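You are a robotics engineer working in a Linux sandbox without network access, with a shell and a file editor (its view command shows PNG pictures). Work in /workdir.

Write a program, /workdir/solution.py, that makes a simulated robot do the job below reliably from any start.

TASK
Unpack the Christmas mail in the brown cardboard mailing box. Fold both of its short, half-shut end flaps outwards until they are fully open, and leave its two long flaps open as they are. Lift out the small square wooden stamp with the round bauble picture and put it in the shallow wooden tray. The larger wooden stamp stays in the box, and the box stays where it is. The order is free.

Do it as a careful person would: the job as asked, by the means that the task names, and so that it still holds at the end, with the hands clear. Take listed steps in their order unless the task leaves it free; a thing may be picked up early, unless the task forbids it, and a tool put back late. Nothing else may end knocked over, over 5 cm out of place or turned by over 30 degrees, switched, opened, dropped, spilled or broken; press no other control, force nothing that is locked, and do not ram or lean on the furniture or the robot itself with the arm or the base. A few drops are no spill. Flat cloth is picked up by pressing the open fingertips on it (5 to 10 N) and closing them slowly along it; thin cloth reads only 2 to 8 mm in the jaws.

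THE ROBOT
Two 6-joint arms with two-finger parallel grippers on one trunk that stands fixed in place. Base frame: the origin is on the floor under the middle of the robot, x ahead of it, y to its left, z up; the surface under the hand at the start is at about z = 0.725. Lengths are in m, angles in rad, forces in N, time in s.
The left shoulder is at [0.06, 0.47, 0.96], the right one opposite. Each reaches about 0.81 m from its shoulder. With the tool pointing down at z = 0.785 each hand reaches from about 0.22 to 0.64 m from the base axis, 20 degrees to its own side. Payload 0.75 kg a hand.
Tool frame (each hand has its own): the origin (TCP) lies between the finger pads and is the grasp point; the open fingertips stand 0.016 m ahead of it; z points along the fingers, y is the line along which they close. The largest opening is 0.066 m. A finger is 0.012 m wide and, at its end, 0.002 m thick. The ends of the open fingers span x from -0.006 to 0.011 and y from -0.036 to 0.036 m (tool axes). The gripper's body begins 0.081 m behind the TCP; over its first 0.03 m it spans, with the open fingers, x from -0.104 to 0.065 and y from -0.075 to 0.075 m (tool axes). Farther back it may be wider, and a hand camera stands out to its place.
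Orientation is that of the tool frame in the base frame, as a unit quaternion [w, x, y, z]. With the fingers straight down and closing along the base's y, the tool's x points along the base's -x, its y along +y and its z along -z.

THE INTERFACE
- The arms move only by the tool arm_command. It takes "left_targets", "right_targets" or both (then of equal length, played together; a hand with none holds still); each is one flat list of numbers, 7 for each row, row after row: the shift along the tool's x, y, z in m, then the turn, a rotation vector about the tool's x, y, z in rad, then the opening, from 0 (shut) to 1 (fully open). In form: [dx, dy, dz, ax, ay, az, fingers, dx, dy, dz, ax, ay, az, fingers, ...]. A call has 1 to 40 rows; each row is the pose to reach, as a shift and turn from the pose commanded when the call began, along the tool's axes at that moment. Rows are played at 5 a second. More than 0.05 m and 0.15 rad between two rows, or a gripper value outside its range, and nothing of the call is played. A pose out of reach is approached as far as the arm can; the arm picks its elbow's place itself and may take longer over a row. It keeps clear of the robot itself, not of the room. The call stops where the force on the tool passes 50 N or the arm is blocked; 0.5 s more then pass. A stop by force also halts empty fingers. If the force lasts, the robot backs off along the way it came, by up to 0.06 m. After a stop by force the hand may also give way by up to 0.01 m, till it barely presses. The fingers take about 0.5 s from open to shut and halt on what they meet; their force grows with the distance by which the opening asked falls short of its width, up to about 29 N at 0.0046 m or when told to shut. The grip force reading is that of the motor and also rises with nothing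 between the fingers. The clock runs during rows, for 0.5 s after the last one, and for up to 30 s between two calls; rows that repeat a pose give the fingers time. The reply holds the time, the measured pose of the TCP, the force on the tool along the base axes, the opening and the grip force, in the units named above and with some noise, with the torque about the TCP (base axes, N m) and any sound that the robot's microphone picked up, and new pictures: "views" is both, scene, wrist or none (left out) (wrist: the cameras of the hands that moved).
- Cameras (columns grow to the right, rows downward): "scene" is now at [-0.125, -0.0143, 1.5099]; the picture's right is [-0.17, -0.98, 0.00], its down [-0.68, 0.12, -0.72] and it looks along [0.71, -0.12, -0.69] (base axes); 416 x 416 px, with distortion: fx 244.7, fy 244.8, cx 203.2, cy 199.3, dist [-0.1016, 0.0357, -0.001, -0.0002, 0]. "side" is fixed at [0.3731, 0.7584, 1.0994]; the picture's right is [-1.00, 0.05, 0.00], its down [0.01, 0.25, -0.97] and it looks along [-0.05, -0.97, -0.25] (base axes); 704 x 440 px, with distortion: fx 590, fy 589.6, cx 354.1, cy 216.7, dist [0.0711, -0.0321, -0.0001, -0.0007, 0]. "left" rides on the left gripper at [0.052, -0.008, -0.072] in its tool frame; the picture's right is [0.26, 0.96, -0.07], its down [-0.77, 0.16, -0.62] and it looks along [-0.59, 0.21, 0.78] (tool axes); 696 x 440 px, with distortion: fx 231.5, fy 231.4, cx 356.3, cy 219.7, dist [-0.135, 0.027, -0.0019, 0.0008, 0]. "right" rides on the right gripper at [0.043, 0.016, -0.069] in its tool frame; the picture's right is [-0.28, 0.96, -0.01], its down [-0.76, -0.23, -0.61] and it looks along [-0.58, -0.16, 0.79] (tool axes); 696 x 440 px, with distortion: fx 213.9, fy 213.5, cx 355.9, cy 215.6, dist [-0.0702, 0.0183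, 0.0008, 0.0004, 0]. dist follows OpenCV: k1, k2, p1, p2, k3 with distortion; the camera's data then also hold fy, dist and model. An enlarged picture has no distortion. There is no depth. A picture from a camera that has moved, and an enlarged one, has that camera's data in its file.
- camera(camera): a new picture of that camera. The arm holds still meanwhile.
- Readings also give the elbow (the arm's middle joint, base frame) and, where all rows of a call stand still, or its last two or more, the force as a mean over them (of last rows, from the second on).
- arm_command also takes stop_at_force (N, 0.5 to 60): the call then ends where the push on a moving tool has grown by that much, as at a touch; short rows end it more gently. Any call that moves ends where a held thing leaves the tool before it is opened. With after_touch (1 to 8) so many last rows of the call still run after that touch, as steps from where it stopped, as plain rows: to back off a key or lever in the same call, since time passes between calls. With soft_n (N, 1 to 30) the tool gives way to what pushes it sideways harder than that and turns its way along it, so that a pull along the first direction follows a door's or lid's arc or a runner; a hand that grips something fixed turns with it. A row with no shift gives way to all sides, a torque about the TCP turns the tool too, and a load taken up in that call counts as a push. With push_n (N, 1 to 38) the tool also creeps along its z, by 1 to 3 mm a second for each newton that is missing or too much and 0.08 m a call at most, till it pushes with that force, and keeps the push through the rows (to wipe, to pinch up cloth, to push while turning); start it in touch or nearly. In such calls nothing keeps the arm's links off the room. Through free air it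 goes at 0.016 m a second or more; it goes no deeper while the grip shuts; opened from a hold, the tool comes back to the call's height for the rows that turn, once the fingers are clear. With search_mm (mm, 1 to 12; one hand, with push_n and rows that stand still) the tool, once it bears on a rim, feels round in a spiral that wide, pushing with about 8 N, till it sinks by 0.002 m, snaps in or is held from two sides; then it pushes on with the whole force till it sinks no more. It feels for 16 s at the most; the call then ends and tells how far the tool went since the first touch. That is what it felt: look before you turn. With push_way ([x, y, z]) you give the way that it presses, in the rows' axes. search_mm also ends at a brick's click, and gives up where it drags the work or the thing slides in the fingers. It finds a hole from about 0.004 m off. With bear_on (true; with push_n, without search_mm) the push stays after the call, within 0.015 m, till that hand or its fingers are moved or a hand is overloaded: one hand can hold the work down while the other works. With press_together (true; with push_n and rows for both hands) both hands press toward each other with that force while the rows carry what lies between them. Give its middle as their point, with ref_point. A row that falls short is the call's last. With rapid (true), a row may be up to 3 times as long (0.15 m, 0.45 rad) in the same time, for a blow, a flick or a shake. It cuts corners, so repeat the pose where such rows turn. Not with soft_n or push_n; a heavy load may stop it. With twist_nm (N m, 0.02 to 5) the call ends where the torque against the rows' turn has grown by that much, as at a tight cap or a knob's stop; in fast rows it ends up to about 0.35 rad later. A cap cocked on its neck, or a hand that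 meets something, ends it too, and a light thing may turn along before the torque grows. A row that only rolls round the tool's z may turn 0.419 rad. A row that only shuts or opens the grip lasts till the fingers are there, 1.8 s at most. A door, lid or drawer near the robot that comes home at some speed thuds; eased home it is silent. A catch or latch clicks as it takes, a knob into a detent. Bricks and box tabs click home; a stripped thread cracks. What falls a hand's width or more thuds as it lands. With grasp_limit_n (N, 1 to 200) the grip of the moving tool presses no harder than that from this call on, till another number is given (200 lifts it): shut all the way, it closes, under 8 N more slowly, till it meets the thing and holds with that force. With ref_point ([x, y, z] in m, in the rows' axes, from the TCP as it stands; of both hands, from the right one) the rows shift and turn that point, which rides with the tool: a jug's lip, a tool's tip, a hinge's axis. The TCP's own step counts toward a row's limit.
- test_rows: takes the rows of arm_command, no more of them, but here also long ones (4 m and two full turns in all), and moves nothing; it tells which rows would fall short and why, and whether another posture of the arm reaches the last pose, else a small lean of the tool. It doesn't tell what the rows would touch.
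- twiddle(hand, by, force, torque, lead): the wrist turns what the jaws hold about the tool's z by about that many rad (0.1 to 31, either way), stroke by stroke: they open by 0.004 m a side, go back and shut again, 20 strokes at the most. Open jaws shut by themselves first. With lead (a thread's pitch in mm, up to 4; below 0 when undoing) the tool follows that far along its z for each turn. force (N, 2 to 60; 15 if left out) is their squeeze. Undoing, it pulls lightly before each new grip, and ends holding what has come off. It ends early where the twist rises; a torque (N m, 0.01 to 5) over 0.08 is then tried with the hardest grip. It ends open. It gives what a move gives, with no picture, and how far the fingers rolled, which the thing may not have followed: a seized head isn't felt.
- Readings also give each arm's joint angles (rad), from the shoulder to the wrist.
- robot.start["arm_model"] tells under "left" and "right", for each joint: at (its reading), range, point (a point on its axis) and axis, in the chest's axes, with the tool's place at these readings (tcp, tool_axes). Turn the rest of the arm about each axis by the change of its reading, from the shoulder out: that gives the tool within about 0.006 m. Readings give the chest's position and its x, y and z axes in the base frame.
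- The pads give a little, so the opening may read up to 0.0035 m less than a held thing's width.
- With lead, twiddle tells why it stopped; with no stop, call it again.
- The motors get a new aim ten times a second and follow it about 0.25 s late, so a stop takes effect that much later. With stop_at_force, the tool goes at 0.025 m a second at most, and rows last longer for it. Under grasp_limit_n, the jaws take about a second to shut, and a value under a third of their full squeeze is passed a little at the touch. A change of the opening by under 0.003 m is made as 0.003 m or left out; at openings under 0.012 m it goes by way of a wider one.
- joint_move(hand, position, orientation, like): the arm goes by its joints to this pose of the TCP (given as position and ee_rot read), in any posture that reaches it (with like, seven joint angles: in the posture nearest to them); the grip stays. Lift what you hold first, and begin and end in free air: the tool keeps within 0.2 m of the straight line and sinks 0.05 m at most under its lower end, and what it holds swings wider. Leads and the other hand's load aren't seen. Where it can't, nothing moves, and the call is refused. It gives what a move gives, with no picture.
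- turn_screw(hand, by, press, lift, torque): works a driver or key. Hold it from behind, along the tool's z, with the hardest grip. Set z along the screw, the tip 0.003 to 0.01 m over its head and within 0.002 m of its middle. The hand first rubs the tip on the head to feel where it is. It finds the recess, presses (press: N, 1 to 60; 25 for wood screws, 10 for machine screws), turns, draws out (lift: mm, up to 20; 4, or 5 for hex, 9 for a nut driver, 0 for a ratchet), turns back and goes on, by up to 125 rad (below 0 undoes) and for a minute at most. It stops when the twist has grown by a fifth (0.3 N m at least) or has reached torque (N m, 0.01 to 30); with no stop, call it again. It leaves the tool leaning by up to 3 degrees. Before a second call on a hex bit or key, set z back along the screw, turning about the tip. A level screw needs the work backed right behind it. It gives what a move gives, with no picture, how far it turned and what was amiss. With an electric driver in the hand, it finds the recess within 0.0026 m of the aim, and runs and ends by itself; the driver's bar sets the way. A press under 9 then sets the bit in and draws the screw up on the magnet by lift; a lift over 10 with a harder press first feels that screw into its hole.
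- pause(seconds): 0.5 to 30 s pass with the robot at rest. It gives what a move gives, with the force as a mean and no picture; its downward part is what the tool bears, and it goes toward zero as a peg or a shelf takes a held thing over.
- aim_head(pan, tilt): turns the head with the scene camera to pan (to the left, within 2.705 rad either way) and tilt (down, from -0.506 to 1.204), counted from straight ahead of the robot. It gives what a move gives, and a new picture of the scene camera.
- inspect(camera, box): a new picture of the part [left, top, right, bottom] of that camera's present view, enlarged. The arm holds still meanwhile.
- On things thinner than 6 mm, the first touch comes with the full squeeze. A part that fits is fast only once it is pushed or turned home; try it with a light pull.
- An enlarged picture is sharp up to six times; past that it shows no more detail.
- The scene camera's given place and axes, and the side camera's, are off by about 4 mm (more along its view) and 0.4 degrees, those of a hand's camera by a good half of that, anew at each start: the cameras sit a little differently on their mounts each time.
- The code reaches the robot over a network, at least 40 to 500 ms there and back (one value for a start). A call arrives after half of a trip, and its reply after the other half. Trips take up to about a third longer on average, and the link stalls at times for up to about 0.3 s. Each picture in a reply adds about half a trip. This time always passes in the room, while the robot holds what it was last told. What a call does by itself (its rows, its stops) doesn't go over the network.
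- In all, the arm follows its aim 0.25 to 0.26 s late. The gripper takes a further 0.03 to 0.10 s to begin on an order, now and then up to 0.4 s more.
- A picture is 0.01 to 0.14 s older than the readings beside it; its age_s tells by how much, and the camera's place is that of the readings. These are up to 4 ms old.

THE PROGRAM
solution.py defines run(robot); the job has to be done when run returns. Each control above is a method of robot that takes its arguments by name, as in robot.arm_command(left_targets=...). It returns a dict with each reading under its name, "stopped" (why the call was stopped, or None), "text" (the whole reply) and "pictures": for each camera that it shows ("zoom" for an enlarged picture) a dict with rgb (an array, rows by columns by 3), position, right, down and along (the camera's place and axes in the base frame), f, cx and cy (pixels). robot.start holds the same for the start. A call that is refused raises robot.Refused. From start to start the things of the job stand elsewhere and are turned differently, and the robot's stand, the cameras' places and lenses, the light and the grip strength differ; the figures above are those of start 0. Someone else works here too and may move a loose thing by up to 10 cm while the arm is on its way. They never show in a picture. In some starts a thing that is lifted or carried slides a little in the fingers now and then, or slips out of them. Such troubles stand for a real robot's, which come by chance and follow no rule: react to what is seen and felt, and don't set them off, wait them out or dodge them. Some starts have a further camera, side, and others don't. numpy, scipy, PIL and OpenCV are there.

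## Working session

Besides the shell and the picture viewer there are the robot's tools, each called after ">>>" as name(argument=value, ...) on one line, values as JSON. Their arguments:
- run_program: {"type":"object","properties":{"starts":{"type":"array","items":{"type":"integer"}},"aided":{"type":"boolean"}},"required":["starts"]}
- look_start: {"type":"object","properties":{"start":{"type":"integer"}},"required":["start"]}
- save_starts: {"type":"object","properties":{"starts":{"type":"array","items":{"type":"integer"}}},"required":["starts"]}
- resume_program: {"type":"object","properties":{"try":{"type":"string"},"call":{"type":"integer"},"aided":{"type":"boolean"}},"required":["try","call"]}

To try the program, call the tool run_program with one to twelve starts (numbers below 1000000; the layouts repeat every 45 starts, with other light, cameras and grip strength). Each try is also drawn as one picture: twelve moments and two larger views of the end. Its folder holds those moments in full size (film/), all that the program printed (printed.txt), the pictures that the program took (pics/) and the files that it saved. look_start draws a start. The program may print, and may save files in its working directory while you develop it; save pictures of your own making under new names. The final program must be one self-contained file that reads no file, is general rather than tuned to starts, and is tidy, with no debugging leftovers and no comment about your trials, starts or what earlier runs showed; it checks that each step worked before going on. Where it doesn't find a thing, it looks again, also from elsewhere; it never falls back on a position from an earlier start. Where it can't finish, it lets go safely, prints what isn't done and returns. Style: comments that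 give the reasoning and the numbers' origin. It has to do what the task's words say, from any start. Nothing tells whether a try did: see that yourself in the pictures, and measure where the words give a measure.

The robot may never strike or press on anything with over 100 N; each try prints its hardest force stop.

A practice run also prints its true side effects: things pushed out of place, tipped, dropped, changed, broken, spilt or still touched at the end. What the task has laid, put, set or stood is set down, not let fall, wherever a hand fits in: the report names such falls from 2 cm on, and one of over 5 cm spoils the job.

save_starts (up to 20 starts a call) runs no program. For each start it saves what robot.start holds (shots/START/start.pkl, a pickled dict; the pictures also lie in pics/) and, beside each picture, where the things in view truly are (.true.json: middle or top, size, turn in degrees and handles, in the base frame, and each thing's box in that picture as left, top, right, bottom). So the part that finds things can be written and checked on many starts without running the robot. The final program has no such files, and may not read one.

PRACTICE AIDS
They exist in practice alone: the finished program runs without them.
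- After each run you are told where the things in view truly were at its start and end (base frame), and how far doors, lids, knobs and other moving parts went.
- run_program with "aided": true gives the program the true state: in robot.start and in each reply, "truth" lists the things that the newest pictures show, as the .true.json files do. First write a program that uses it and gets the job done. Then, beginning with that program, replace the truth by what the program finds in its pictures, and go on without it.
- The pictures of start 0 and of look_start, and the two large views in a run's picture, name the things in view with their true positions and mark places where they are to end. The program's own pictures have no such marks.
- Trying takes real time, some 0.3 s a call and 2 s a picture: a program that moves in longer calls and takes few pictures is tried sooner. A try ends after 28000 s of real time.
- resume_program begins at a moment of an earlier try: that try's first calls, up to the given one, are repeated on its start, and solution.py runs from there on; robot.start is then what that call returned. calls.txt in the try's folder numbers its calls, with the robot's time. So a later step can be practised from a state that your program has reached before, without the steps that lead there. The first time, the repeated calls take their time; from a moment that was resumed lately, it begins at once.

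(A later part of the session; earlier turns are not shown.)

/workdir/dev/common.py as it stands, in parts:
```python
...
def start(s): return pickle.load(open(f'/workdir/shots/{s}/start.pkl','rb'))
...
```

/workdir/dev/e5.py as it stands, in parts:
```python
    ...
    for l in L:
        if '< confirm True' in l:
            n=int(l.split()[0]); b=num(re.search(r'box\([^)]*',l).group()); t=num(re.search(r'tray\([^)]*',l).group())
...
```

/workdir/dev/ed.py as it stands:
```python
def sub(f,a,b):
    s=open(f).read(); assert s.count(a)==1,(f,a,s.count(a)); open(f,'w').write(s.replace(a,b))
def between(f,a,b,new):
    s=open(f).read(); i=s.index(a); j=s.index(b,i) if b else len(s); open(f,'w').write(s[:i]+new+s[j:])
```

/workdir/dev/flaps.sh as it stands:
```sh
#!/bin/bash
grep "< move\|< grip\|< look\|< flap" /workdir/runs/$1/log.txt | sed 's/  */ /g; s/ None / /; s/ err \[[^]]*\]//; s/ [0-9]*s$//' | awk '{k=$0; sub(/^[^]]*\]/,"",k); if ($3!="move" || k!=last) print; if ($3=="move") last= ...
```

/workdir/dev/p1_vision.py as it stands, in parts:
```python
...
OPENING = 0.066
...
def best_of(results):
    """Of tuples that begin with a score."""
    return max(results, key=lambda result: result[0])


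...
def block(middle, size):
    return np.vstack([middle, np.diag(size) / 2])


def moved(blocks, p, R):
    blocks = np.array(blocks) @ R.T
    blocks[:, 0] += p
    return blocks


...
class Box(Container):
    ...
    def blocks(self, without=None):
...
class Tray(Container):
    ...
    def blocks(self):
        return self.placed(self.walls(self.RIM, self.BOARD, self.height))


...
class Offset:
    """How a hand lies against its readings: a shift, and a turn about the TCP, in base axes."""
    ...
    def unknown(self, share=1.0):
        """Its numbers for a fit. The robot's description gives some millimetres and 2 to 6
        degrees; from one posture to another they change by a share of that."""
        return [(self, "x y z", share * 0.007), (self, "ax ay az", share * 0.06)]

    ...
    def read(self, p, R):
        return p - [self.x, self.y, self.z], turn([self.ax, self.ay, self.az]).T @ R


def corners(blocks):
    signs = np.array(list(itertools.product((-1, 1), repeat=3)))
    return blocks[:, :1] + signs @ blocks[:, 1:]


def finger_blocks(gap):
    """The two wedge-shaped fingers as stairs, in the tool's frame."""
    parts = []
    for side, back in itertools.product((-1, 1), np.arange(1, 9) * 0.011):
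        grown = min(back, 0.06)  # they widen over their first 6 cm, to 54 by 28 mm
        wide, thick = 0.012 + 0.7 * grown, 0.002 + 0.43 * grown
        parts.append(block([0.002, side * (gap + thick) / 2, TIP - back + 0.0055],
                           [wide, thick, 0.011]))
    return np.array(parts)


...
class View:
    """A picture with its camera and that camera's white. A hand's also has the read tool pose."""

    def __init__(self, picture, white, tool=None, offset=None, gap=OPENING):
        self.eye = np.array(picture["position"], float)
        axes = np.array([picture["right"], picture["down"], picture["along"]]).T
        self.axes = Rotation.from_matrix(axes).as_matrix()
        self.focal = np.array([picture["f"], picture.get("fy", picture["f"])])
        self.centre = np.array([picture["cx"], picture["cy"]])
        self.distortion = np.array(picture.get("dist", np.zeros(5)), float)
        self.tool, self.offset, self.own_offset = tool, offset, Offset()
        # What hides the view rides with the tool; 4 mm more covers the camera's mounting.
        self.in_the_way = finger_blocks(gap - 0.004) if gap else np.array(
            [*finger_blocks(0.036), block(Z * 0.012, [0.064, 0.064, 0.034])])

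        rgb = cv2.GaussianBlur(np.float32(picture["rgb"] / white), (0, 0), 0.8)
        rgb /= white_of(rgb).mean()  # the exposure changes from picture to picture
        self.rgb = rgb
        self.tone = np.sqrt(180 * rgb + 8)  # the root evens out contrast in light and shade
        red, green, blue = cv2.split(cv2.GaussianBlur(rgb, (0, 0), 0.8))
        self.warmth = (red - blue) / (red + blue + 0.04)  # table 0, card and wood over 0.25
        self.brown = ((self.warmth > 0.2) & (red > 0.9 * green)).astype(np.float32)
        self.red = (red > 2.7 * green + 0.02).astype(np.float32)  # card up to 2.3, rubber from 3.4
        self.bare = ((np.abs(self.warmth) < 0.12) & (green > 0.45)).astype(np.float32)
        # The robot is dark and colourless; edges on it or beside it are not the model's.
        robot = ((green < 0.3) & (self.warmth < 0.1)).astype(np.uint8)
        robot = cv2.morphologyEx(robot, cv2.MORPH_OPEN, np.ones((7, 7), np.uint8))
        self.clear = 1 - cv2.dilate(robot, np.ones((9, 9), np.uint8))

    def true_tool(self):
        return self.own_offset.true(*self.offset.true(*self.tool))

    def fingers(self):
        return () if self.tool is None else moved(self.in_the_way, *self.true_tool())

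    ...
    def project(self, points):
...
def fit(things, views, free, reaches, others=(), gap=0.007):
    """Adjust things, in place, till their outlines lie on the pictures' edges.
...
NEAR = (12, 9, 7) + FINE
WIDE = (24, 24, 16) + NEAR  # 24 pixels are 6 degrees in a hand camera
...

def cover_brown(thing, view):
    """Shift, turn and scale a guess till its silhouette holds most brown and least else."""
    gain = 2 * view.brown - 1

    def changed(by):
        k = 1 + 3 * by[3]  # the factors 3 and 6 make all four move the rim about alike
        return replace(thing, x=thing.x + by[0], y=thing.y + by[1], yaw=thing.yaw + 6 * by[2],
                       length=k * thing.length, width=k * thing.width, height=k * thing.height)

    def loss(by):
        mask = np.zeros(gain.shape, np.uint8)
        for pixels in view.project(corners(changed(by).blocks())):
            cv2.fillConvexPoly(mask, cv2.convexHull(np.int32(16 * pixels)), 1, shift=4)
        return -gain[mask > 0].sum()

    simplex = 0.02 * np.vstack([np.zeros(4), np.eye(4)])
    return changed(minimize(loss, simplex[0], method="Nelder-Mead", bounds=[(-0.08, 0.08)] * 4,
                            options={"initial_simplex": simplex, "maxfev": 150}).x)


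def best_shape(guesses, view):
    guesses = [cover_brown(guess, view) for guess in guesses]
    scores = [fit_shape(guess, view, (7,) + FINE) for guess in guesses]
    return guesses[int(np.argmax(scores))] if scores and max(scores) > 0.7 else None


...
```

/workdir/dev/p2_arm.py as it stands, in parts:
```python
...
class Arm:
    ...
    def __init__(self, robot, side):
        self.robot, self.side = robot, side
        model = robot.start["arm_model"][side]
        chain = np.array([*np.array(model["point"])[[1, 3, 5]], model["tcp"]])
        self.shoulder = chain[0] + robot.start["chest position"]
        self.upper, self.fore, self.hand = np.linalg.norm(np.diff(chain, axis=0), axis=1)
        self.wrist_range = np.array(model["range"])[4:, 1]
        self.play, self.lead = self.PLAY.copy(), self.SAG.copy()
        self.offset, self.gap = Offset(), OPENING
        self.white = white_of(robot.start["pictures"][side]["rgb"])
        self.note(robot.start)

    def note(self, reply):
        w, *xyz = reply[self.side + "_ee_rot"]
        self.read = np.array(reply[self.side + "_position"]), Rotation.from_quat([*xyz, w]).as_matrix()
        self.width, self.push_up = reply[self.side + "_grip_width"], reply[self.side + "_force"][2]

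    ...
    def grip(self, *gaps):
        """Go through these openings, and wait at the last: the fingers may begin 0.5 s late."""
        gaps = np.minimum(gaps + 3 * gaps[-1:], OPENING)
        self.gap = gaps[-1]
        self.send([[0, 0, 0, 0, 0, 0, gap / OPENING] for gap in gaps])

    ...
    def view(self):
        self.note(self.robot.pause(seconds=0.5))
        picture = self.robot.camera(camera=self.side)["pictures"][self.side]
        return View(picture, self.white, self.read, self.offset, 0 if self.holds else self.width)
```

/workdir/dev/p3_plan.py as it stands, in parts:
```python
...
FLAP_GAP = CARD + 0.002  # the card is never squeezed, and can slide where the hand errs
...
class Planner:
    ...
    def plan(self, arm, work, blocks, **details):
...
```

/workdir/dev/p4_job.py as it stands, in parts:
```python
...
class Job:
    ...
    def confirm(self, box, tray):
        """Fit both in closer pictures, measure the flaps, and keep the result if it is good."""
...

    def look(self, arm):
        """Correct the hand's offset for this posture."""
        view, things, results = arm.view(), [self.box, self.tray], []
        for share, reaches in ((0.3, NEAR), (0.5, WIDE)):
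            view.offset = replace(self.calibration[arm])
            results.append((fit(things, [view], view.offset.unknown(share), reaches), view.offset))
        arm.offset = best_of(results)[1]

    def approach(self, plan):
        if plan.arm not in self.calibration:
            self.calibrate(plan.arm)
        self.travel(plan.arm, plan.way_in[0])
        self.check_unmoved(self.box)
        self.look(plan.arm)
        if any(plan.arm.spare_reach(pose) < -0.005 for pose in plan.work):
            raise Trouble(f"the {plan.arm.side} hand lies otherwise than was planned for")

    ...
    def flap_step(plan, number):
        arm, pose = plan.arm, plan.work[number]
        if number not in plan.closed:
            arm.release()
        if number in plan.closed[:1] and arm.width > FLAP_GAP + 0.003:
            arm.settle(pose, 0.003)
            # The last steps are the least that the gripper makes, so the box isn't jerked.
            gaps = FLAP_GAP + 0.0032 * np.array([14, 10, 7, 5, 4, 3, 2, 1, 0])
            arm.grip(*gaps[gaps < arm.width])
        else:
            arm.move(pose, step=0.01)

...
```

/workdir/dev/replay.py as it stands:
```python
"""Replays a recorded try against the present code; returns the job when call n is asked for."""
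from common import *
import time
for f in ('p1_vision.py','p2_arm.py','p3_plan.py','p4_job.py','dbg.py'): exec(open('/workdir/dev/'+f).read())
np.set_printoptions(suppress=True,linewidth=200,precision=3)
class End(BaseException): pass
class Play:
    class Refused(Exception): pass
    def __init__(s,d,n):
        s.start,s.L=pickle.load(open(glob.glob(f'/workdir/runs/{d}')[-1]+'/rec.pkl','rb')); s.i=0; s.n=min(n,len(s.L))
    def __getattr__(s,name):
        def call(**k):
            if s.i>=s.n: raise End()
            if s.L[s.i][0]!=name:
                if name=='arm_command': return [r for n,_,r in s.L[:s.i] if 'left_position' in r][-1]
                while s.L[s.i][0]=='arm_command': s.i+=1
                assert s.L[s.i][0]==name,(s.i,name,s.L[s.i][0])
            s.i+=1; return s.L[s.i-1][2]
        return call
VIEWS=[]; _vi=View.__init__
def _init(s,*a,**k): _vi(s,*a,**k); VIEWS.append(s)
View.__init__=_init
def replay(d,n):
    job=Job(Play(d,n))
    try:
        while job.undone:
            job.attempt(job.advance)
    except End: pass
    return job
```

```bash
cd /workdir/dev && python3 - <<'E'
from ed import *
between('p1_vision.py','def cover_brown(','def best_shape(','''def best_cover(gain, outlines, count, step):
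    """The numbers, within four steps of 0, for which some convex outlines hold the most gain."""
    def loss(numbers):
        mask = np.zeros(gain.shape, np.uint8)
        for pixels in outlines(numbers):
            cv2.fillConvexPoly(mask, cv2.convexHull(np.int32(16 * pixels)), 1, shift=4)
        return -gain[mask > 0].sum()

    simplex = step * np.vstack([np.zeros(count), np.eye(count)])
    return minimize(loss, simplex[0], method="Nelder-Mead", bounds=[(-4 * step, 4 * step)] * count,
                    options={"initial_simplex": simplex, "maxfev": 150}).x


def mount_error(views):
    """How far a hand camera sits from its given place, in tool axes, told by its open fingers.

    They alone stay dark in all of its pictures: under 0.15, where even card reaches 0.35.
    """
    view, (p, R) = views[0], views[0].tool
    gain = np.clip((0.25 - np.max([each.rgb[..., 0] for each in views], axis=0)) / 0.1, -1, 1)

    def outlines(shift):
        return view.project(p + (SEEN_FINGERS - shift) @ R.T)

    near_tips = np.zeros(gain.shape, np.uint8)
    for pixels in outlines(0):  # 55 pixels are some 2 cm there
        cv2.circle(near_tips, np.int32(pixels[:4].mean(0)).tolist(), 55, 1, -1)
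    return best_cover(gain * near_tips, outlines, 3, 0.003)


def cover_brown(thing, view):
    """Shift, turn and scale a guess till its silhouette holds most brown and least else."""
    def changed(by):
        k = 1 + 3 * by[3]  # the factors 3 and 6 make all four move the rim about alike
        return replace(thing, x=thing.x + by[0], y=thing.y + by[1], yaw=thing.yaw + 6 * by[2],
                       length=k * thing.length, width=k * thing.width, height=k * thing.height)

    def outlines(by):
        return view.project(corners(changed(by).blocks()))

    return changed(best_cover(2 * view.brown - 1, outlines, 4, 0.02))


''')
sub('p1_vision.py','''def finger_blocks(gap):''','''# The corners of the last 3 cm of the open fingers, as hand cameras show them on average.
SEEN_FINGERS = np.array([[(x, side * y, 0.021 - back) for back in (0, 0.03)
                          for x in (-0.003 - 0.2 * back, 0.006 + 0.2 * back)
                          for y in (0.0353, 0.0368 + 0.45 * back)] for side in (-1, 1)])


def finger_blocks(gap):''')
sub('p2_arm.py','''        self.note(robot.start)
''','''        self.note(robot.start)
        self.first_views = [View(robot.start["pictures"][side], self.white, self.read, Offset())]
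        self.mount = np.zeros(3)
''')
sub('p2_arm.py','''        return View(picture, self.white, self.read, self.offset, 0 if self.holds else self.width)''','''        view = View(picture, self.white, self.read, self.offset)
        if len(self.first_views) < 4:  # enough for something bright to pass behind each finger
            self.first_views.append(view)
            self.mount = mount_error(self.first_views)
        view.eye += self.read[1] @ self.mount
        return view''')
sub('p1_vision.py','''        # What hides the view rides with the tool; 4 mm more covers the camera's mounting.
        self.in_the_way = finger_blocks(gap - 0.004) if gap else np.array(
            [*finger_blocks(0.036), block(Z * 0.012, [0.064, 0.064, 0.034])])
''','')
sub('p1_vision.py','offset=None, gap=OPENING):','offset=None):')
sub('p1_vision.py','''        return () if self.tool is None else moved(self.in_the_way, *self.true_tool())''','''        """What the open fingers hide, with 2 mm to spare on each."""
        return moved(finger_blocks(OPENING - 0.004), *self.true_tool()) if self.tool else ()''')
between('p4_job.py','    def look(','    def approach(','''    def look(self, arm):
        """Correct the hand's offset for this posture. From so near, a flap's edge may pass for
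        its hinge, so the fit is also begun a centimetre to each side."""
        view, mean = arm.view(), self.calibration[arm]
        results = [(0.6, mean)]  # a fit that scores less is a wrong one
        for aside, (share, reaches) in itertools.product((0, -0.01, 0.01), ((0.3, NEAR), (0.5, WIDE))):
            view.offset = replace(mean, y=mean.y + aside)
            score = fit([self.box, self.tray], [view], view.offset.unknown(share), reaches)
            results.append((score - 0.03 * bool(aside), view.offset))
        arm.offset = best_of(results)[1]

''')
sub('p4_job.py','''            gaps = FLAP_GAP + 0.0032 * np.array([14, 10, 7, 5, 4, 3, 2, 1, 0])
            arm.grip(*gaps[gaps < arm.width])''','''            gaps = FLAP_GAP + 0.0032 * np.array([14, 10, 7, 5, 4, 3, 2, 1])
            arm.grip(*gaps[gaps < arm.width], FLAP_GAP)''')
E
python3 - <<'E'
import pickle
st,L=pickle.load(open('/workdir/runs/021_start231/rec.pkl','rb'))
for n,k,r in L[58:62]: print(n,len(k['left_targets'])//7,r['left_grip_width'],r['left_grip_force'],r['stopped'])
E
cat > f3.py <<'E'
from replay import *
import io,contextlib,re
_fit=fit
for d in sorted(glob.glob('/workdir/runs/'+sys.argv[2]))[int(sys.argv[1])::2]:
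    st,R=pickle.load(open(d+'/rec.pkl','rb')); L=open(d+'/log.txt').read().split('\n'); VIEWS.clear()
    n0=[int(l.split()[0]) for l in L if '< measure_height' in l][0]
    j=replay(d.split('/')[-1],n0); f=lambda o:'%3.0f %3.0f %3.0f'%(o.x*1e3,o.y*1e3,o.z*1e3)
    print(d[-3:],'mount',np.round(j.arms[0].mount*1e3),'cal',f(j.calibration[j.arms[0]]),'z %.3f'%j.box.z,end=' | ')
    side=None
    for l in L:
        if not l: continue
        n=int(l.split()[0])
        if n<n0: continue
        if '< confirm True' in l: j.robot.i=n-2; j.robot.n=999; j.confirm(j.box,j.tray)
        if '< flap' in l or '> pick' in l: side='plan(left' in l
        if '< look' in l and side:
            j.robot.i=n-2; j.robot.n=999; S=[]
            import replay as rp
            rp.fit=lambda *a,**k:(S.append(_fit(*a,**k)),S[-1])[1]
            j.look(j.arms[0]); rp.fit=_fit
            print(f(j.arms[0].offset),'(%.2f %.2f)'%(max(S[:2]),max(S[2:])),end=' | ',flush=True)
    print()
E
export OMP_NUM_THREADS=1 OPENBLAS_NUM_THREADS=1; python3 f3.py 0 '02[01]*' > o1.txt 2>&1 & python3 f3.py 1 '02[01]*' > o2.txt 2>&1; wait; cat o1.txt o2.txt
```

```text
arm_command 12 0.0142 0.0 stopped in row 6 (left hand): the held thing left the tool; the commanded pose is now the measured one
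arm_command 6 0.005 2.1 None
arm_command 6 0.0048 1.5 None
arm_command 4 0.0049 2.1 None
231 mount [-5.  4. -1.] cal  -2  13  -1 z 0.704 |  -3  13  -1 (0.99 0.99) |   5  31  -2 (0.51 0.74) |  -2  13  -1 (0.86 0.86) | 
233 mount [-2.  0. -1.] cal   4   3   7 z 0.736 |   5  -0  13 (0.96 0.96) |  -7  -2  -1 (0.60 0.60) |   4   4   6 (0.97 0.92) | 
235 mount [-1.  0. -1.] cal   2   7   8 z 0.789 |   2   4  10 (0.97 0.97) |  -4   5   4 (0.73 0.72) |   1  -0   6 (0.85 0.85) | 
237 mount [ 3. -2. -2.] cal   2   3   6 z 0.724 |   0   1   7 (0.89 0.88) |   0   4   3 (0.91 0.91) |   1   9   4 (0.76 0.80) | 
239 mount [-1. -1. -3.] cal   7  -3   8 z 0.812 |   4  -1   3 (0.89 0.90) |  12   3  13 (0.96 0.96) |   9  -2   9 (0.91 0.91) | 
231 mount [-5.  4. -1.] cal  -1  13  -1 z 0.704 |  -3  13  -1 (0.99 0.98) |  -2   0   6 (0.35 0.71) | 
232 mount [0. 0. 2.] cal  -2   1   4 z 0.787 |  -2   3  -6 (0.94 0.94) |   7   7  11 (0.89 0.89) |  -0   2   4 (0.88 0.88) | 
234 mount [ 2. -2. -7.] cal   1  -3  -1 z 0.732 |  -1  -2  -5 (0.95 0.94) |   2  -3  -0 (0.68 0.68) |   1  -4  -2 (0.94 0.94) | 
236 mount [-1.  1.  1.] cal  -3   5  -4 z 0.696 |  -5   5  -6 (0.94 0.94) |  -2   8  -4 (0.78 0.79) |  -3   6  -5 (0.82 0.84) | 
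238 mount [-1. -0.  0.] cal  -5  -7  -4 z 0.813 |  -5 -14  -3 (0.89 0.97) |  -8  -9  -6 (0.80 0.80) |  -8  -7  -4 (0.72 0.69) | 
240 mount [-3.  1.  2.] cal  -6   1  -1 z 0.729 | -10   4  -9 (0.95 0.95) |   7   8   5 (0.77 0.77) |  -5   2  -2 (0.92 0.92) | 
240 mount [-3.  1.  2.] cal  -5   1  -1 z 0.727 |  -9   4 -10 (0.95 0.94) |   8   9   4 (0.76 0.76) | 
```

```bash
cd /workdir/dev && ls && cat build.sh && cat p1_vision.py
```

```text
a1.py
a2.py
a3.py
a4.py
a5.py
a6.py
a7.py
a8.py
a9.py
b1.py
b2.py
b3.py
b4.py
b5.py
b6.py
build.sh
c1.py
c2.py
c3.py
c4.py
clean.py
common.py
d1.py
d2.py
d3.py
d4.py
d5.py
d6.py
dbg.py
e1.py
e2.py
e3.py
e4.py
e5.py
e6.py
e7.py
e8.py
e9.py
ed.py
f1.py
f2.py
f3.py
flaps.sh
kin.py
lib0.py
o1.txt
o2.txt
old
old2
old3
p1_vision.py
p2_arm.py
p3_plan.py
p4_job.py
replay.py
res.py
s2.py
sc0.png
sc1.png
sc2.png
show.sh
summ.py
summ.txt
t1.py
tail.py
v.png
vis0.py
x_drop.py
x_pics.py
#!/bin/bash
cd /workdir/dev
cat p1_vision.py p2_arm.py p3_plan.py p4_job.py > clean.py
if [ "$1" = final ]; then cp clean.py ../solution.py; else cat clean.py $1 tail.py > ../solution.py; fi
python3 -c "exec(open('/workdir/solution.py').read())"
"""Unpack the mailing box: fold out its end flaps and put the bauble stamp in the tray.

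The box, the tray and the stamp are modelled as a few blocks whose edges are fitted to the
pictures. The head camera finds them; a hand camera adds the scale and tells how that hand
truly lies against its readings. As a rule neither arm reaches both the box and the tray, so
the left hand sets the stamp down on bare table between them and the right hand takes it on.
"""
import contextlib
import itertools
from dataclasses import dataclass, replace

import cv2
import numpy as np
from scipy.optimize import minimize
from scipy.spatial.transform import Rotation

X, Y, Z = np.eye(3)
DEG = np.pi / 180
DOWN = np.diag([-1.0, 1.0, -1.0])  # fingers down, closing along the base's y
OPENING = 0.066
TIP = 0.016  # the fingertips stand this far ahead of the TCP


class Trouble(Exception):
    """A step did not work; the text says which."""


class Slip(Trouble):
    """The robot stopped since it no longer feels what was between the fingers."""


def turn(vector):
    return cv2.Rodrigues(np.asarray(vector, float))[0]


def turn_of(matrix):
    return Rotation.from_matrix(matrix).as_rotvec()


def unit(vectors):
    return vectors / (np.linalg.norm(vectors, axis=-1, keepdims=True) + 1e-12)


def best_of(results):
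    """Of tuples that begin with a score."""
    return max(results, key=lambda result: result[0])


def wrap(angle, period=2 * np.pi):
    return (angle + period / 2) % period - period / 2


# ---------------------------------------------------------------------------------------------
# Models. A block is a 4 x 3 array: its middle, then its three half axes.
# ---------------------------------------------------------------------------------------------

CARD = 0.003  # single-wall corrugated card


def block(middle, size):
    return np.vstack([middle, np.diag(size) / 2])


def moved(blocks, p, R):
    blocks = np.array(blocks) @ R.T
    blocks[:, 0] += p
    return blocks


@dataclass
class Thing:
    x: float
    y: float
    z: float
    yaw: float

    @property
    def place(self):
        return np.array([self.x, self.y, self.z])

    @property
    def axes(self):
        return turn(Z * self.yaw)

    def local(self, points):
        return (points - self.place) @ self.axes

    def placed(self, blocks):
        return moved(blocks, self.place, self.axes)


@dataclass
class Container(Thing):
    """Stands on the table at height z, with its length along its own y."""
    length: float
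    width: float
    height: float

    def walls(self, wall, floor, end_height):
        parts = [block(Z * floor / 2, [self.width, self.length, floor])]
        for side in (-1, 1):
            parts.append(block([side * (self.width - wall) / 2, 0, self.height / 2],
                               [wall, self.length, self.height]))
            parts.append(block([0, side * (self.length - wall) / 2, end_height / 2],
                               [self.width, wall, end_height]))
        return parts

    def covers(self, points, margin=0.0):
        half = np.array([self.width, self.length]) / 2 + margin
        return (np.abs(self.local(points)[..., :2]) < half).all(-1)

    def at_height(self, z, eye):
        """The copy standing at height z that looks just the same from the eye."""
        k = (z - eye[2]) / (self.z - eye[2])
        x, y, _ = eye + k * (self.place - eye)
        return replace(self, x=x, y=y, z=z, length=k * self.length, width=k * self.width,
                       height=k * self.height)


@dataclass
class Box(Container):
    """Flap angles count from shut. These are first guesses; the pictures correct them."""
    left: float = 30 * DEG
    right: float = 30 * DEG
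    front: float = 115 * DEG
    back: float = 100 * DEG
    end_flap: float = 0.43  # flap lengths over the box's width: a little under a half
    long_flap: float = 0.47

    OUTWARD = {"left": Y, "right": -Y, "front": -X, "back": X}

    @property
    def top(self):
        return self.z + self.height + self.long_flap * self.width

    def flap(self, name):
        """Hinge middle, length and half of the hinge line of a flap, in the box's frame."""
        out = self.OUTWARD[name]
        if name in ("left", "right"):  # these fold in under the long flaps, between the walls
            return (out * (self.length - CARD) / 2 + Z * (self.height - CARD),
                    self.end_flap * self.width, X * (self.width / 2 - 2 * CARD))
        return (out * (self.width - CARD) / 2 + Z * self.height,
                self.long_flap * self.width, Y * (self.length - CARD) / 2)

    def blocks(self, without=None):
        parts = self.walls(CARD, CARD, self.height - CARD)
        for name, out in self.OUTWARD.items():
            if name != without:
                hinge, length, across = self.flap(name)
                cos, sin = np.cos(getattr(self, name)), np.sin(getattr(self, name))
                half = (Z * sin - out * cos) * length / 2
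                parts.append([hinge + half, half, across, (out * sin + Z * cos) * CARD / 2])
        return self.placed(parts)


@dataclass
class Tray(Container):
    BOARD = 0.006  # thickness of its walls and its floor
    RIM = 0.004  # the rim is rounded, so its outline is that of a thinner wall

    def blocks(self):
        return self.placed(self.walls(self.RIM, self.BOARD, self.height))


@dataclass
class Stamp(Thing):
    """Its place is the middle of its top face, the only face with clear edges all round."""
    side: float
    rubber_up: bool = False  # as it may land after a fall

    THICK = 0.023  # wood and rubber; good to 3 mm, and setting down feels for the rest
    RUBBER = 0.92  # the rubber's side over the wood's
    RING = 0.306  # radius of the bauble in the picture over the stamp's side
    RING_SHIFT = 0.08  # it sits off the middle by this share, to leave room for its cap

    def blocks(self):
        side = self.side * (self.RUBBER if self.rubber_up else 1)
        return self.placed([block([0, 0, 0], [side, side, 0.0002])])

    def body(self):
        return self.placed([block(-Z * self.THICK / 2, [self.side, self.side, self.THICK])])


@dataclass
class Offset:
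    """How a hand lies against its readings: a shift, and a turn about the TCP, in base axes."""
    x: float = 0.0
    y: float = 0.0
    z: float = 0.0
    ax: float = 0.0
    ay: float = 0.0
    az: float = 0.0

    def unknown(self, share=1.0):
        """Its numbers for a fit. The robot's description gives some millimetres and 2 to 6
        degrees; from one posture to another they change by a share of that."""
        return [(self, "x y z", share * 0.007), (self, "ax ay az", share * 0.06)]

    def true(self, p, R):
        return p + [self.x, self.y, self.z], turn([self.ax, self.ay, self.az]) @ R

    def read(self, p, R):
        return p - [self.x, self.y, self.z], turn([self.ax, self.ay, self.az]).T @ R


def corners(blocks):
    signs = np.array(list(itertools.product((-1, 1), repeat=3)))
    return blocks[:, :1] + signs @ blocks[:, 1:]


# The corners of the last 3 cm of the open fingers, as hand cameras show them on average.
SEEN_FINGERS = np.array([[(x, side * y, 0.021 - back) for back in (0, 0.03)
                          for x in (-0.003 - 0.2 * back, 0.006 + 0.2 * back)
                          for y in (0.0353, 0.0368 + 0.45 * back)] for side in (-1, 1)])


def finger_blocks(gap):
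    """The two wedge-shaped fingers as stairs, in the tool's frame."""
    parts = []
    for side, back in itertools.product((-1, 1), np.arange(1, 9) * 0.011):
        grown = min(back, 0.06)  # they widen over their first 6 cm, to 54 by 28 mm
        wide, thick = 0.012 + 0.7 * grown, 0.002 + 0.43 * grown
        parts.append(block([0.002, side * (gap + thick) / 2, TIP - back + 0.0055],
                           [wide, thick, 0.011]))
    return np.array(parts)


def hand_points(gap):
    """Points every 6 mm along the edges of the hand's parts, in the tool's frame.

    The spans are those of the robot's description; the shape between them is the hand's
    outline as seen from the side.
    """
    bracket = moved([block([0, 0, 0], [0.046, 0.044, 0.024])], [-0.084, 0, -0.112], turn(25 * DEG * Y))
    parts = [*finger_blocks(gap), *bracket,
             block([0, 0, -0.084], [0.04, 0.152, 0.024]),  # the fingers' rail
             block([0.043, 0, -0.082], [0.044, 0.056, 0.022]),  # the camera, on either hand
             block([-0.01, 0, -0.16], [0.1, 0.08, 0.1])]  # motor and wrist
    points = []
    for part in corners(np.array(parts)):
        for a, bit in itertools.product(range(8), (1, 2, 4)):
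            if not a & bit:
                count = int(np.linalg.norm(part[a] - part[a | bit]) / 0.006) + 1
                points.append(np.linspace(part[a], part[a | bit], count + 1))
    points = np.vstack(points)
    return points[np.unique(np.round(points / 0.005), axis=0, return_index=True)[1]]


def distances(points, blocks):
    """From each point to the nearest block; 0 inside one."""
    half = np.linalg.norm(blocks[:, 1:], axis=2)
    local = (points - blocks[:, :1]) @ unit(blocks[:, 1:]).transpose(0, 2, 1)
    return np.linalg.norm(np.maximum(np.abs(local) - half[:, None], 0), axis=2).min(0)


def first_hits(blocks, eye, points):
    """Where the ray to each point first meets a block: 1 at the point, inf if nowhere."""
    inverse = np.linalg.inv(blocks[:, 1:])
    origin, ray = (eye - blocks[:, :1]) @ inverse, (points - eye) @ inverse + 1e-12
    a, b = (-1 - origin) / ray, (1 - origin) / ray
    enter, leave = np.minimum(a, b).max(2), np.maximum(a, b).min(2)
    return np.where((enter < leave) & (enter > 0), enter, np.inf).min(0)


# ---------------------------------------------------------------------------------------------
# Pictures, and fitting the models to them
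# ---------------------------------------------------------------------------------------------

def sample(image, pixels):
    grid = pixels.astype(np.float32).reshape(len(pixels), -1, 2)
    values = cv2.remap(image, grid, None, cv2.INTER_LINEAR)
    return values.reshape(pixels.shape[:-1] + image.shape[2:])


def plane(thing, half_x, half_y, step):
    """A level grid of points round a thing's place; rows run along its x."""
    xs, ys = np.arange(-half_x, half_x, step), np.arange(-half_y, half_y, step)
    return thing.place + xs[:, None, None] * thing.axes[:, 0] + ys[:, None] * thing.axes[:, 1]


def white_of(rgb):
    """The table is the largest bright thing in a view from above, so it is the white card."""
    darkest = rgb.min(2)
    return np.maximum(np.median(rgb[darkest >= np.percentile(darkest, 75)], axis=0), 0.01)


class View:
    """A picture with its camera and that camera's white. A hand's also has the read tool pose."""

    def __init__(self, picture, white, tool=None, offset=None):
        self.eye = np.array(picture["position"], float)
        axes = np.array([picture["right"], picture["down"], picture["along"]]).T
        self.axes = Rotation.from_matrix(axes).as_matrix()
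        self.focal = np.array([picture["f"], picture.get("fy", picture["f"])])
        self.centre = np.array([picture["cx"], picture["cy"]])
        self.distortion = np.array(picture.get("dist", np.zeros(5)), float)
        self.tool, self.offset, self.own_offset = tool, offset, Offset()

        rgb = cv2.GaussianBlur(np.float32(picture["rgb"] / white), (0, 0), 0.8)
        rgb /= white_of(rgb).mean()  # the exposure changes from picture to picture
        self.rgb = rgb
        self.tone = np.sqrt(180 * rgb + 8)  # the root evens out contrast in light and shade
        red, green, blue = cv2.split(cv2.GaussianBlur(rgb, (0, 0), 0.8))
        self.warmth = (red - blue) / (red + blue + 0.04)  # table 0, card and wood over 0.25
        self.brown = ((self.warmth > 0.2) & (red > 0.9 * green)).astype(np.float32)
        self.red = (red > 2.7 * green + 0.02).astype(np.float32)  # card up to 2.3, rubber from 3.4
        self.bare = ((np.abs(self.warmth) < 0.12) & (green > 0.45)).astype(np.float32)
        # The robot is dark and colourless; edges on it or beside it are not the model's.
        robot = ((green < 0.3) & (self.warmth < 0.1)).astype(np.uint8)
        robot = cv2.morphologyEx(robot, cv2.MORPH_OPEN, np.ones((7, 7), np.uint8))
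        self.clear = 1 - cv2.dilate(robot, np.ones((9, 9), np.uint8))

    def true_tool(self):
        return self.own_offset.true(*self.offset.true(*self.tool))

    def fingers(self):
        """What the open fingers hide, with 2 mm to spare on each."""
        return moved(finger_blocks(OPENING - 0.004), *self.true_tool()) if self.tool else ()

    def pose(self):
        if self.tool is None:
            return self.eye, self.axes
        p, R = self.true_tool()
        change = R @ self.tool[1].T
        return p + change @ (self.eye - self.tool[0]), change @ self.axes

    def project(self, points):
        eye, axes = self.pose()
        d = (points - eye) @ axes
        depth = np.maximum(d[..., 2], 1e-3)
        x, y = d[..., 0] / depth, d[..., 1] / depth
        k1, k2, p1, p2, k3 = self.distortion
        r2 = np.minimum(x * x + y * y, 6.0)  # the polynomial means nothing outside the picture
        gain = 1 + r2 * (k1 + r2 * (k2 + r2 * k3))
        bent = [x * gain + 2 * p1 * x * y + p2 * (r2 + 2 * x * x),
                y * gain + 2 * p2 * x * y + p1 * (r2 + 2 * y * y)]
        return np.stack(bent, -1) * self.focal + self.centre


class Edges:
    """Points along the visible outlines of blocks, each matched to an edge in a picture."""

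    def __init__(self, blocks, view, reach, others=(), gap=0.007):
        self.view = view
        eye, axes = view.pose()
        self.index, self.local, along = self.outlines(blocks, eye, gap)
        points = self.points(blocks)
        out = unit(np.cross(points - eye, along))
        out *= np.sign(np.sum(out * (points - blocks[self.index, 0]), 1))[:, None]

        # An edge shows where the ray that just misses it goes on for 5 mm or more.
        solids = np.array([*blocks, *others, *view.fingers()])
        far = np.linalg.norm(points - eye, axis=1)
        beyond = (first_hits(solids, eye, points + 0.0003 * out) - 1) * far
        pixels = view.project(points)
< truncated lines 431-473 >
...ps[2:-2]
        peak = (at >= before) & (at > after) & (clear[:, :-4] * clear[:, 4:] > 0)
        best = np.arange(len(pixels)), (at * peak * np.exp(-(steps / reach) ** 2)).argmax(1)
        bend = np.minimum(before[best] - 2 * at[best] + after[best], -1e-6)
        fine = np.clip(0.25 * (before[best] - after[best]) / bend, -0.25, 0.25)
        # Grain alone gives slopes of up to about 0.15.
        return steps[best[1]] + fine, np.clip((at[best] - 0.15) / 0.5, 0, 1) * peak[best]

    def points(self, blocks):
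        parts = blocks[self.index]
        return parts[:, 0] + np.einsum("ni,nij->nj", self.local, parts[:, 1:])

    def misses(self, blocks):
        off = self.view.project(self.points(blocks)) - self.found
        return np.sum(off * self.normal, 1) / np.sum(self.normal ** 2, 1)


def agreement(blocks, view, others=(), gap=0.007):
    """The share of the visible outline that lies on an edge; under 30 points count for less."""
    edges = Edges(blocks, view, 3, others, gap)
    near = np.exp(-(edges.misses(blocks) / 1.5) ** 2)
    return float(np.sum(edges.strength * near) / max(len(near), 30))


def fit(things, views, free, reaches, others=(), gap=0.007):
    """Adjust things, in place, till their outlines lie on the pictures' edges.

    free lists (object, names of its numbers, how far each is likely to be off); reaches gives
    the search width in pixels for each round. Returns the agreement in the worst view.
    """
    unknowns = [(owner, name) for owner, names, _ in free for name in names.split()]
    stiffness = np.array([spread ** -2.0 for _, names, spread in free for _ in names.split()])

    def blocks_for(numbers):
        for (owner, name), number in zip(unknowns, numbers):
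            setattr(owner, name, float(number))
        return np.concatenate([thing.blocks() for thing in things])

    def misses_for(numbers):
        blocks = blocks_for(numbers)
        return np.concatenate([edges.misses(blocks) for edges in matches])

    values = first = np.array([getattr(owner, name) for owner, name in unknowns])
    for reach in reaches:
        matches = [Edges(blocks_for(values), view, reach, others, gap) for view in views]
        strength = np.concatenate([edges.strength for edges in matches])
        misses = misses_for(values)
        slopes = np.array([misses_for(values + 1e-5 * nudge) - misses
                           for nudge in np.eye(len(values))]) / 1e-5
        step = np.zeros(len(values))
        for share in (0.6, 0.3, 0.2, 0.2, 0.2):  # ever less patient with wrong matches
            left = (misses + step @ slopes) / max(0.8, share * reach)
            weights = strength / (1 + left ** 2) ** 2 / max(1, reach / 4) ** 2
            step = -np.linalg.solve((slopes * weights) @ slopes.T + np.diag(stiffness),
                                    slopes @ (weights * misses) + stiffness * (values - first))
        values = values + step
    return min(agreement(blocks_for(values), view, others, gap) for view in views)


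FINE = (5, 4, 3, 2, 2)
NEAR = (12, 9, 7) + FINE
WIDE = (24, 24, 16) + NEAR  # 24 pixels are 6 degrees in a hand camera


def brown_rectangles(view, area):
    """Up to three brown, oblong patches of the box's and tray's size on the plane of area."""
    step = 0.005
    grid = plane(area, 0.4, 0.7, step)
    brown = sample(view.brown, view.project(grid))
    best, shapes = np.full(brown.shape, -1.0), np.zeros(brown.shape + (2,))
    window = plane(Thing(0, 0, 0, 0), 0.3, 0.3, step)
    for length, yaw in itertools.product(0.24 * 1.1 ** np.arange(8), np.arange(-90, 90, 10) * DEG):
        shape = Container(0, 0, 0, yaw, length, 0.68 * length, 0)
        inside = shape.covers(window)
        rim = shape.covers(window, 0.02) & ~inside
        score = cv2.filter2D(brown, -1, inside / inside.sum() - rim / rim.sum(),
                             borderType=cv2.BORDER_CONSTANT)
        shapes[score > best] = length, yaw
        best = np.maximum(best, score)
    found = []
    while len(found) < 3 and best.max() > 0.4:
        at = np.unravel_index(best.argmax(), best.shape)
        length, yaw = shapes[at]
        found.append(Container(*grid[at], yaw, length, 0.68 * length, 0))
        best[found[-1].covers(grid, 0.05)] = -1
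    return found


def fit_shape(thing, view, reaches):
    """Fit place and size at a given table height, which one camera alone cannot tell."""
    return fit([thing], [view], [(thing, "x y length", 0.03), (thing, "yaw", 0.2),
                                 (thing, "width", 0.1 * thing.width),
                                 (thing, "height", 0.1 * thing.height)], reaches)


def fit_place(thing, view, reaches, other):
    return fit([thing], [view], [(thing, "x y", 0.02), (thing, "yaw", 0.1)], reaches, other.blocks())


def best_cover(gain, outlines, count, step):
    """The numbers, within four steps of 0, for which some convex outlines hold the most gain."""
    def loss(numbers):
        mask = np.zeros(gain.shape, np.uint8)
        for pixels in outlines(numbers):
            cv2.fillConvexPoly(mask, cv2.convexHull(np.int32(16 * pixels)), 1, shift=4)
        return -gain[mask > 0].sum()

    simplex = step * np.vstack([np.zeros(count), np.eye(count)])
    return minimize(loss, simplex[0], method="Nelder-Mead", bounds=[(-4 * step, 4 * step)] * count,
                    options={"initial_simplex": simplex, "maxfev": 150}).x


def mount_error(views):
    """How far a hand camera sits from its given place, in tool axes, told by its open fingers.

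    They alone stay dark in all of its pictures: under 0.15, where even card reaches 0.35.
    """
    view, (p, R) = views[0], views[0].tool
    gain = np.clip((0.25 - np.max([each.rgb[..., 0] for each in views], axis=0)) / 0.1, -1, 1)

    def outlines(shift):
        return view.project(p + (SEEN_FINGERS - shift) @ R.T)

    near_tips = np.zeros(gain.shape, np.uint8)
    for pixels in outlines(0):  # 55 pixels are some 2 cm there
        cv2.circle(near_tips, np.int32(pixels[:4].mean(0)).tolist(), 55, 1, -1)
    return best_cover(gain * near_tips, outlines, 3, 0.003)


def cover_brown(thing, view):
    """Shift, turn and scale a guess till its silhouette holds most brown and least else."""
    def changed(by):
        k = 1 + 3 * by[3]  # the factors 3 and 6 make all four move the rim about alike
        return replace(thing, x=thing.x + by[0], y=thing.y + by[1], yaw=thing.yaw + 6 * by[2],
                       length=k * thing.length, width=k * thing.width, height=k * thing.height)

    def outlines(by):
        return view.project(corners(changed(by).blocks()))

    return changed(best_cover(2 * view.brown - 1, outlines, 4, 0.02))


def best_shape(guesses, view):
    guesses = [cover_brown(guess, view) for guess in guesses]
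    scores = [fit_shape(guess, view, (7,) + FINE) for guess in guesses]
    return guesses[int(np.argmax(scores))] if scores and max(scores) > 0.7 else None


def find_box(view, patches, **flaps):
    """Seen from the head, the box with its flaps covers more table than it stands on."""
    guesses = []
    for patch, twist in itertools.product(patches, (-12 * DEG, 12 * DEG)):
        length = 0.87 * patch.length
        x, y, _ = patch.at_height(patch.z + 0.2 * length, view.eye).place
        guesses.append(Box(x, y, patch.z, patch.yaw + twist, length, 0.38 * length, 0.23 * length,
                           **flaps))
    return best_shape(guesses, view)


def find_tray(view, patches, box):
    guesses = []
    for patch, ratio in itertools.product(patches, (0.6, 0.72)):
        if np.isinf(first_hits(box.blocks(), view.eye, patch.place[None])):  # not the box's own
            x, y, _ = patch.at_height(patch.z + 0.014, view.eye).place
            guesses.append(Tray(x, y, patch.z, patch.yaw, patch.length, ratio * patch.length, 0.025))
    return best_shape(guesses, view)


def measure_flaps(box, view):
    """Try every angle of each end flap, since a fit only finds what is near, then refine."""
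    angles = np.arange(0, 181, 3) * DEG
    for name in ("left", "right"):
        scores = [agreement(replace(box, **{name: angle}).blocks(), view) for angle in angles]
        setattr(box, name, angles[np.argmax(scores)])
    return fit([box], [view], [(box, "x y", 0.003), (box, "yaw", 0.02),
                               (box, "left right", 3 * DEG)], FINE)


def rings(view, grid, radii):
    """The three best thin dark circles on a grid of 1 mm: (contrast, middle, radius)."""
    pixels = view.project(grid)
    light = np.log(cv2.GaussianBlur(sample(view.rgb[..., 0].copy(), pixels), (0, 0), 0.7) + 0.05)

    def shifted(image, by):
        return cv2.warpAffine(image, np.array([[1, 0, -by[1]], [0, 1, -by[0]]]),
                              image.shape[::-1], borderMode=cv2.BORDER_REPLICATE)

    spokes = [np.array([np.cos(a), np.sin(a)]) for a in np.arange(16) * np.pi / 8]
    dips = [np.minimum(shifted(light, 2.5 * s), shifted(light, -2.5 * s)) - light for s in spokes]
    best, size = np.zeros_like(light), np.zeros_like(light)
    for radius in radii:
        around = np.sort([shifted(d, 1000 * radius * s) for d, s in zip(dips, spokes)], axis=0)
        score = around[3:6].mean(0)  # the bauble's cap and its wavy line spoil up to three spokes
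        size[score > best] = radius
        best = np.maximum(best, score)
    best *= cv2.blur(sample(view.warmth - 2 * view.red, pixels), (15, 15)) > 0.1  # on wood alone
    found = []
    for _ in range(3):
        at = np.unravel_index(best.argmax(), best.shape)
        found.append((float(best[at]), grid[at], float(size[at])))
        best[np.linalg.norm(grid - grid[at], axis=2) < 0.01] = 0
    return found


def square_round(view, middle, radius):
    """The stamp's top face round a ring: the square whose inside differs most from outside."""
    along = np.linspace(-0.42, 0.42, 12)[:, None]
    normals = np.array([X, Y, -X, -Y])[:, None]
    border = normals / 2 + along * np.cross(Z, normals)
    best, best_contrast = None, -1.0
    for yaw, share in itertools.product(np.arange(0, 360, 4) * DEG, (0.96, 1.0, 1.04)):
        side, axes = share * radius / Stamp.RING, turn(Z * yaw)
        stamp = Stamp(*(middle + Stamp.RING_SHIFT * side * axes[:, 0]), yaw, side)
        inner, outer = (sample(view.tone, view.project(stamp.place + (side * border + by * normals) @ axes.T))
                        for by in (-0.0015, 0.0015))
        contrast = np.sqrt(np.linalg.norm((inner - outer).mean(1), axis=1)).sum()
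        if contrast > best_contrast:
            best, best_contrast = stamp, contrast
    return best


def bauble_likeness(view, stamp):
    """Correlation of the top face with a drawn bauble: ring, wavy line, cap and loop."""
    drawing = np.zeros((200, 200), np.float32)  # 200 pixels to the side, the cap downwards
    middle, radius = 100 - round(200 * Stamp.RING_SHIFT), round(200 * Stamp.RING)
    across = np.arange(-radius, radius)
    cv2.circle(drawing, (100, middle), radius, 1, 3)
    cv2.polylines(drawing, [np.int32(np.c_[100 + across, middle + 2 + 10 * np.cos(across / 11)])], False, 1, 3)
    cv2.rectangle(drawing, (88, middle + radius), (112, middle + radius + 20), 1, -1)
    cv2.circle(drawing, (100, middle + radius + 31), 11, 1, 3)
    drawing = cv2.resize(drawing, (50, 50), interpolation=cv2.INTER_AREA)[3:-3, 3:-3]
    grid = plane(stamp, 0.4301 * stamp.side, 0.4301 * stamp.side, stamp.side / 50)
    seen = -sample(view.tone, view.project(grid))[..., 0]
    drawing, seen = (cv2.GaussianBlur(image, (0, 0), 1.2) - cv2.GaussianBlur(image, (0, 0), 4)
                     for image in (drawing, seen))
    return max(unit(np.rot90(drawing, k).ravel()) @ unit(seen.ravel()) for k in range(4))


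def fit_stamp(stamp, views, others, spread):
    """Pale wood isn't browner than its shadow, so the table is put in as just another block."""
    table = block(stamp.place - 0.2 * Z, [2, 2, 0.01])
    return fit([stamp], views, [(stamp, "x y", 0.003), (stamp, "yaw", 0.1)]
               + [(stamp, *entry) for entry in spread.items()], (3, 3, 2, 2), [*others, table], 0.003)


def find_bauble(view, grid, others, sides):
    """The wooden square with the bauble on it, as it would lie on the grid's plane, or None."""
    for contrast, middle, radius in rings(view, grid, np.arange(*sides, 0.0015) * Stamp.RING):
        if contrast > 0.01:
            stamp = square_round(view, middle, radius)
            fit_stamp(stamp, [view], others, {"side": 0.002})
            if bauble_likeness(view, stamp) > 0.45:  # other round drawings reach about 0.25
                return stamp
    return None


def find_rubber(view, grid, others, sides):
    """The same for the red square that the stamp shows when it lies upside down."""
    red = np.uint8(cv2.blur(sample(view.red, view.project(grid)), (5, 5)) > 0.5)
    for outline in cv2.findContours(red, cv2.RETR_EXTERNAL, cv2.CHAIN_APPROX_SIMPLE)[0]:
        points = grid[outline[:, 0, 1], outline[:, 0, 0]]
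        middle, size, yaw = cv2.minAreaRect(np.float32(points[:, :2]))
        filled = 1e-6 * cv2.contourArea(outline) > 0.75 * np.prod(size)
        size = np.array(size) / Stamp.RUBBER
        # Seen at a slant, the rubber's own edge makes the patch up to a fifth longer.
        if filled and sides[0] < size.min() < sides[1] and size.max() < 1.3 * size.min():
            stamp = Stamp(*middle, points[0, 2], yaw * DEG, size.min(), rubber_up=True)
            fit_stamp(stamp, [view], others, {"side": 0.002})
            return stamp
    return None


def free_spots(grid, free, least, ample):
    """(Cost, point) every 14 mm of a 2 mm grid, where all is free for the least way round."""
    room = 0.002 * cv2.distanceTransform(np.pad(np.uint8(free), 1), cv2.DIST_L2, 5)[1:-1, 1:-1]
    grid, room = grid[::7, ::7], room[::7, ::7]
    return [(0.5 * max(ample - r, 0), p) for p, r in zip(grid[room > least], room[room > least])]


def tray_spots(view, tray, side):
    floor = replace(tray, z=tray.z + tray.BOARD)
    grid = plane(floor, tray.width / 2 - tray.BOARD, tray.length / 2 - tray.BOARD, 0.002)
    tone = cv2.GaussianBlur(sample(view.tone, view.project(grid)), (0, 0), 0.7)
    # The grain runs lengthwise, so along its length the bare floor hardly changes.
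    change = np.linalg.norm(np.gradient(tone, axis=1), axis=2)
    taken = cv2.morphologyEx(np.uint8(change > 0.4), cv2.MORPH_OPEN, np.ones((2, 2), np.uint8))
    taken = cv2.morphologyEx(taken, cv2.MORPH_CLOSE, np.ones((1, 20), np.uint8))
    return free_spots(grid, taken == 0, 0.71 * side, 0.06)  # 0.71: half the stamp's diagonal


def table_spots(view, area, side):
    """Bare table is pale and smooth; its edge shows as a step, whatever the floor's colour."""
    grid = plane(area, 0.2, 0.25, 0.002)
    pixels = view.project(grid)
    tone = cv2.GaussianBlur(sample(view.tone, pixels).mean(2), (0, 0), 1)
    free = (sample(view.bare, pixels) > 0.5) & (np.hypot(*np.gradient(tone)) < 0.15)
    return free_spots(grid, free, 0.71 * side, 0.05)
```

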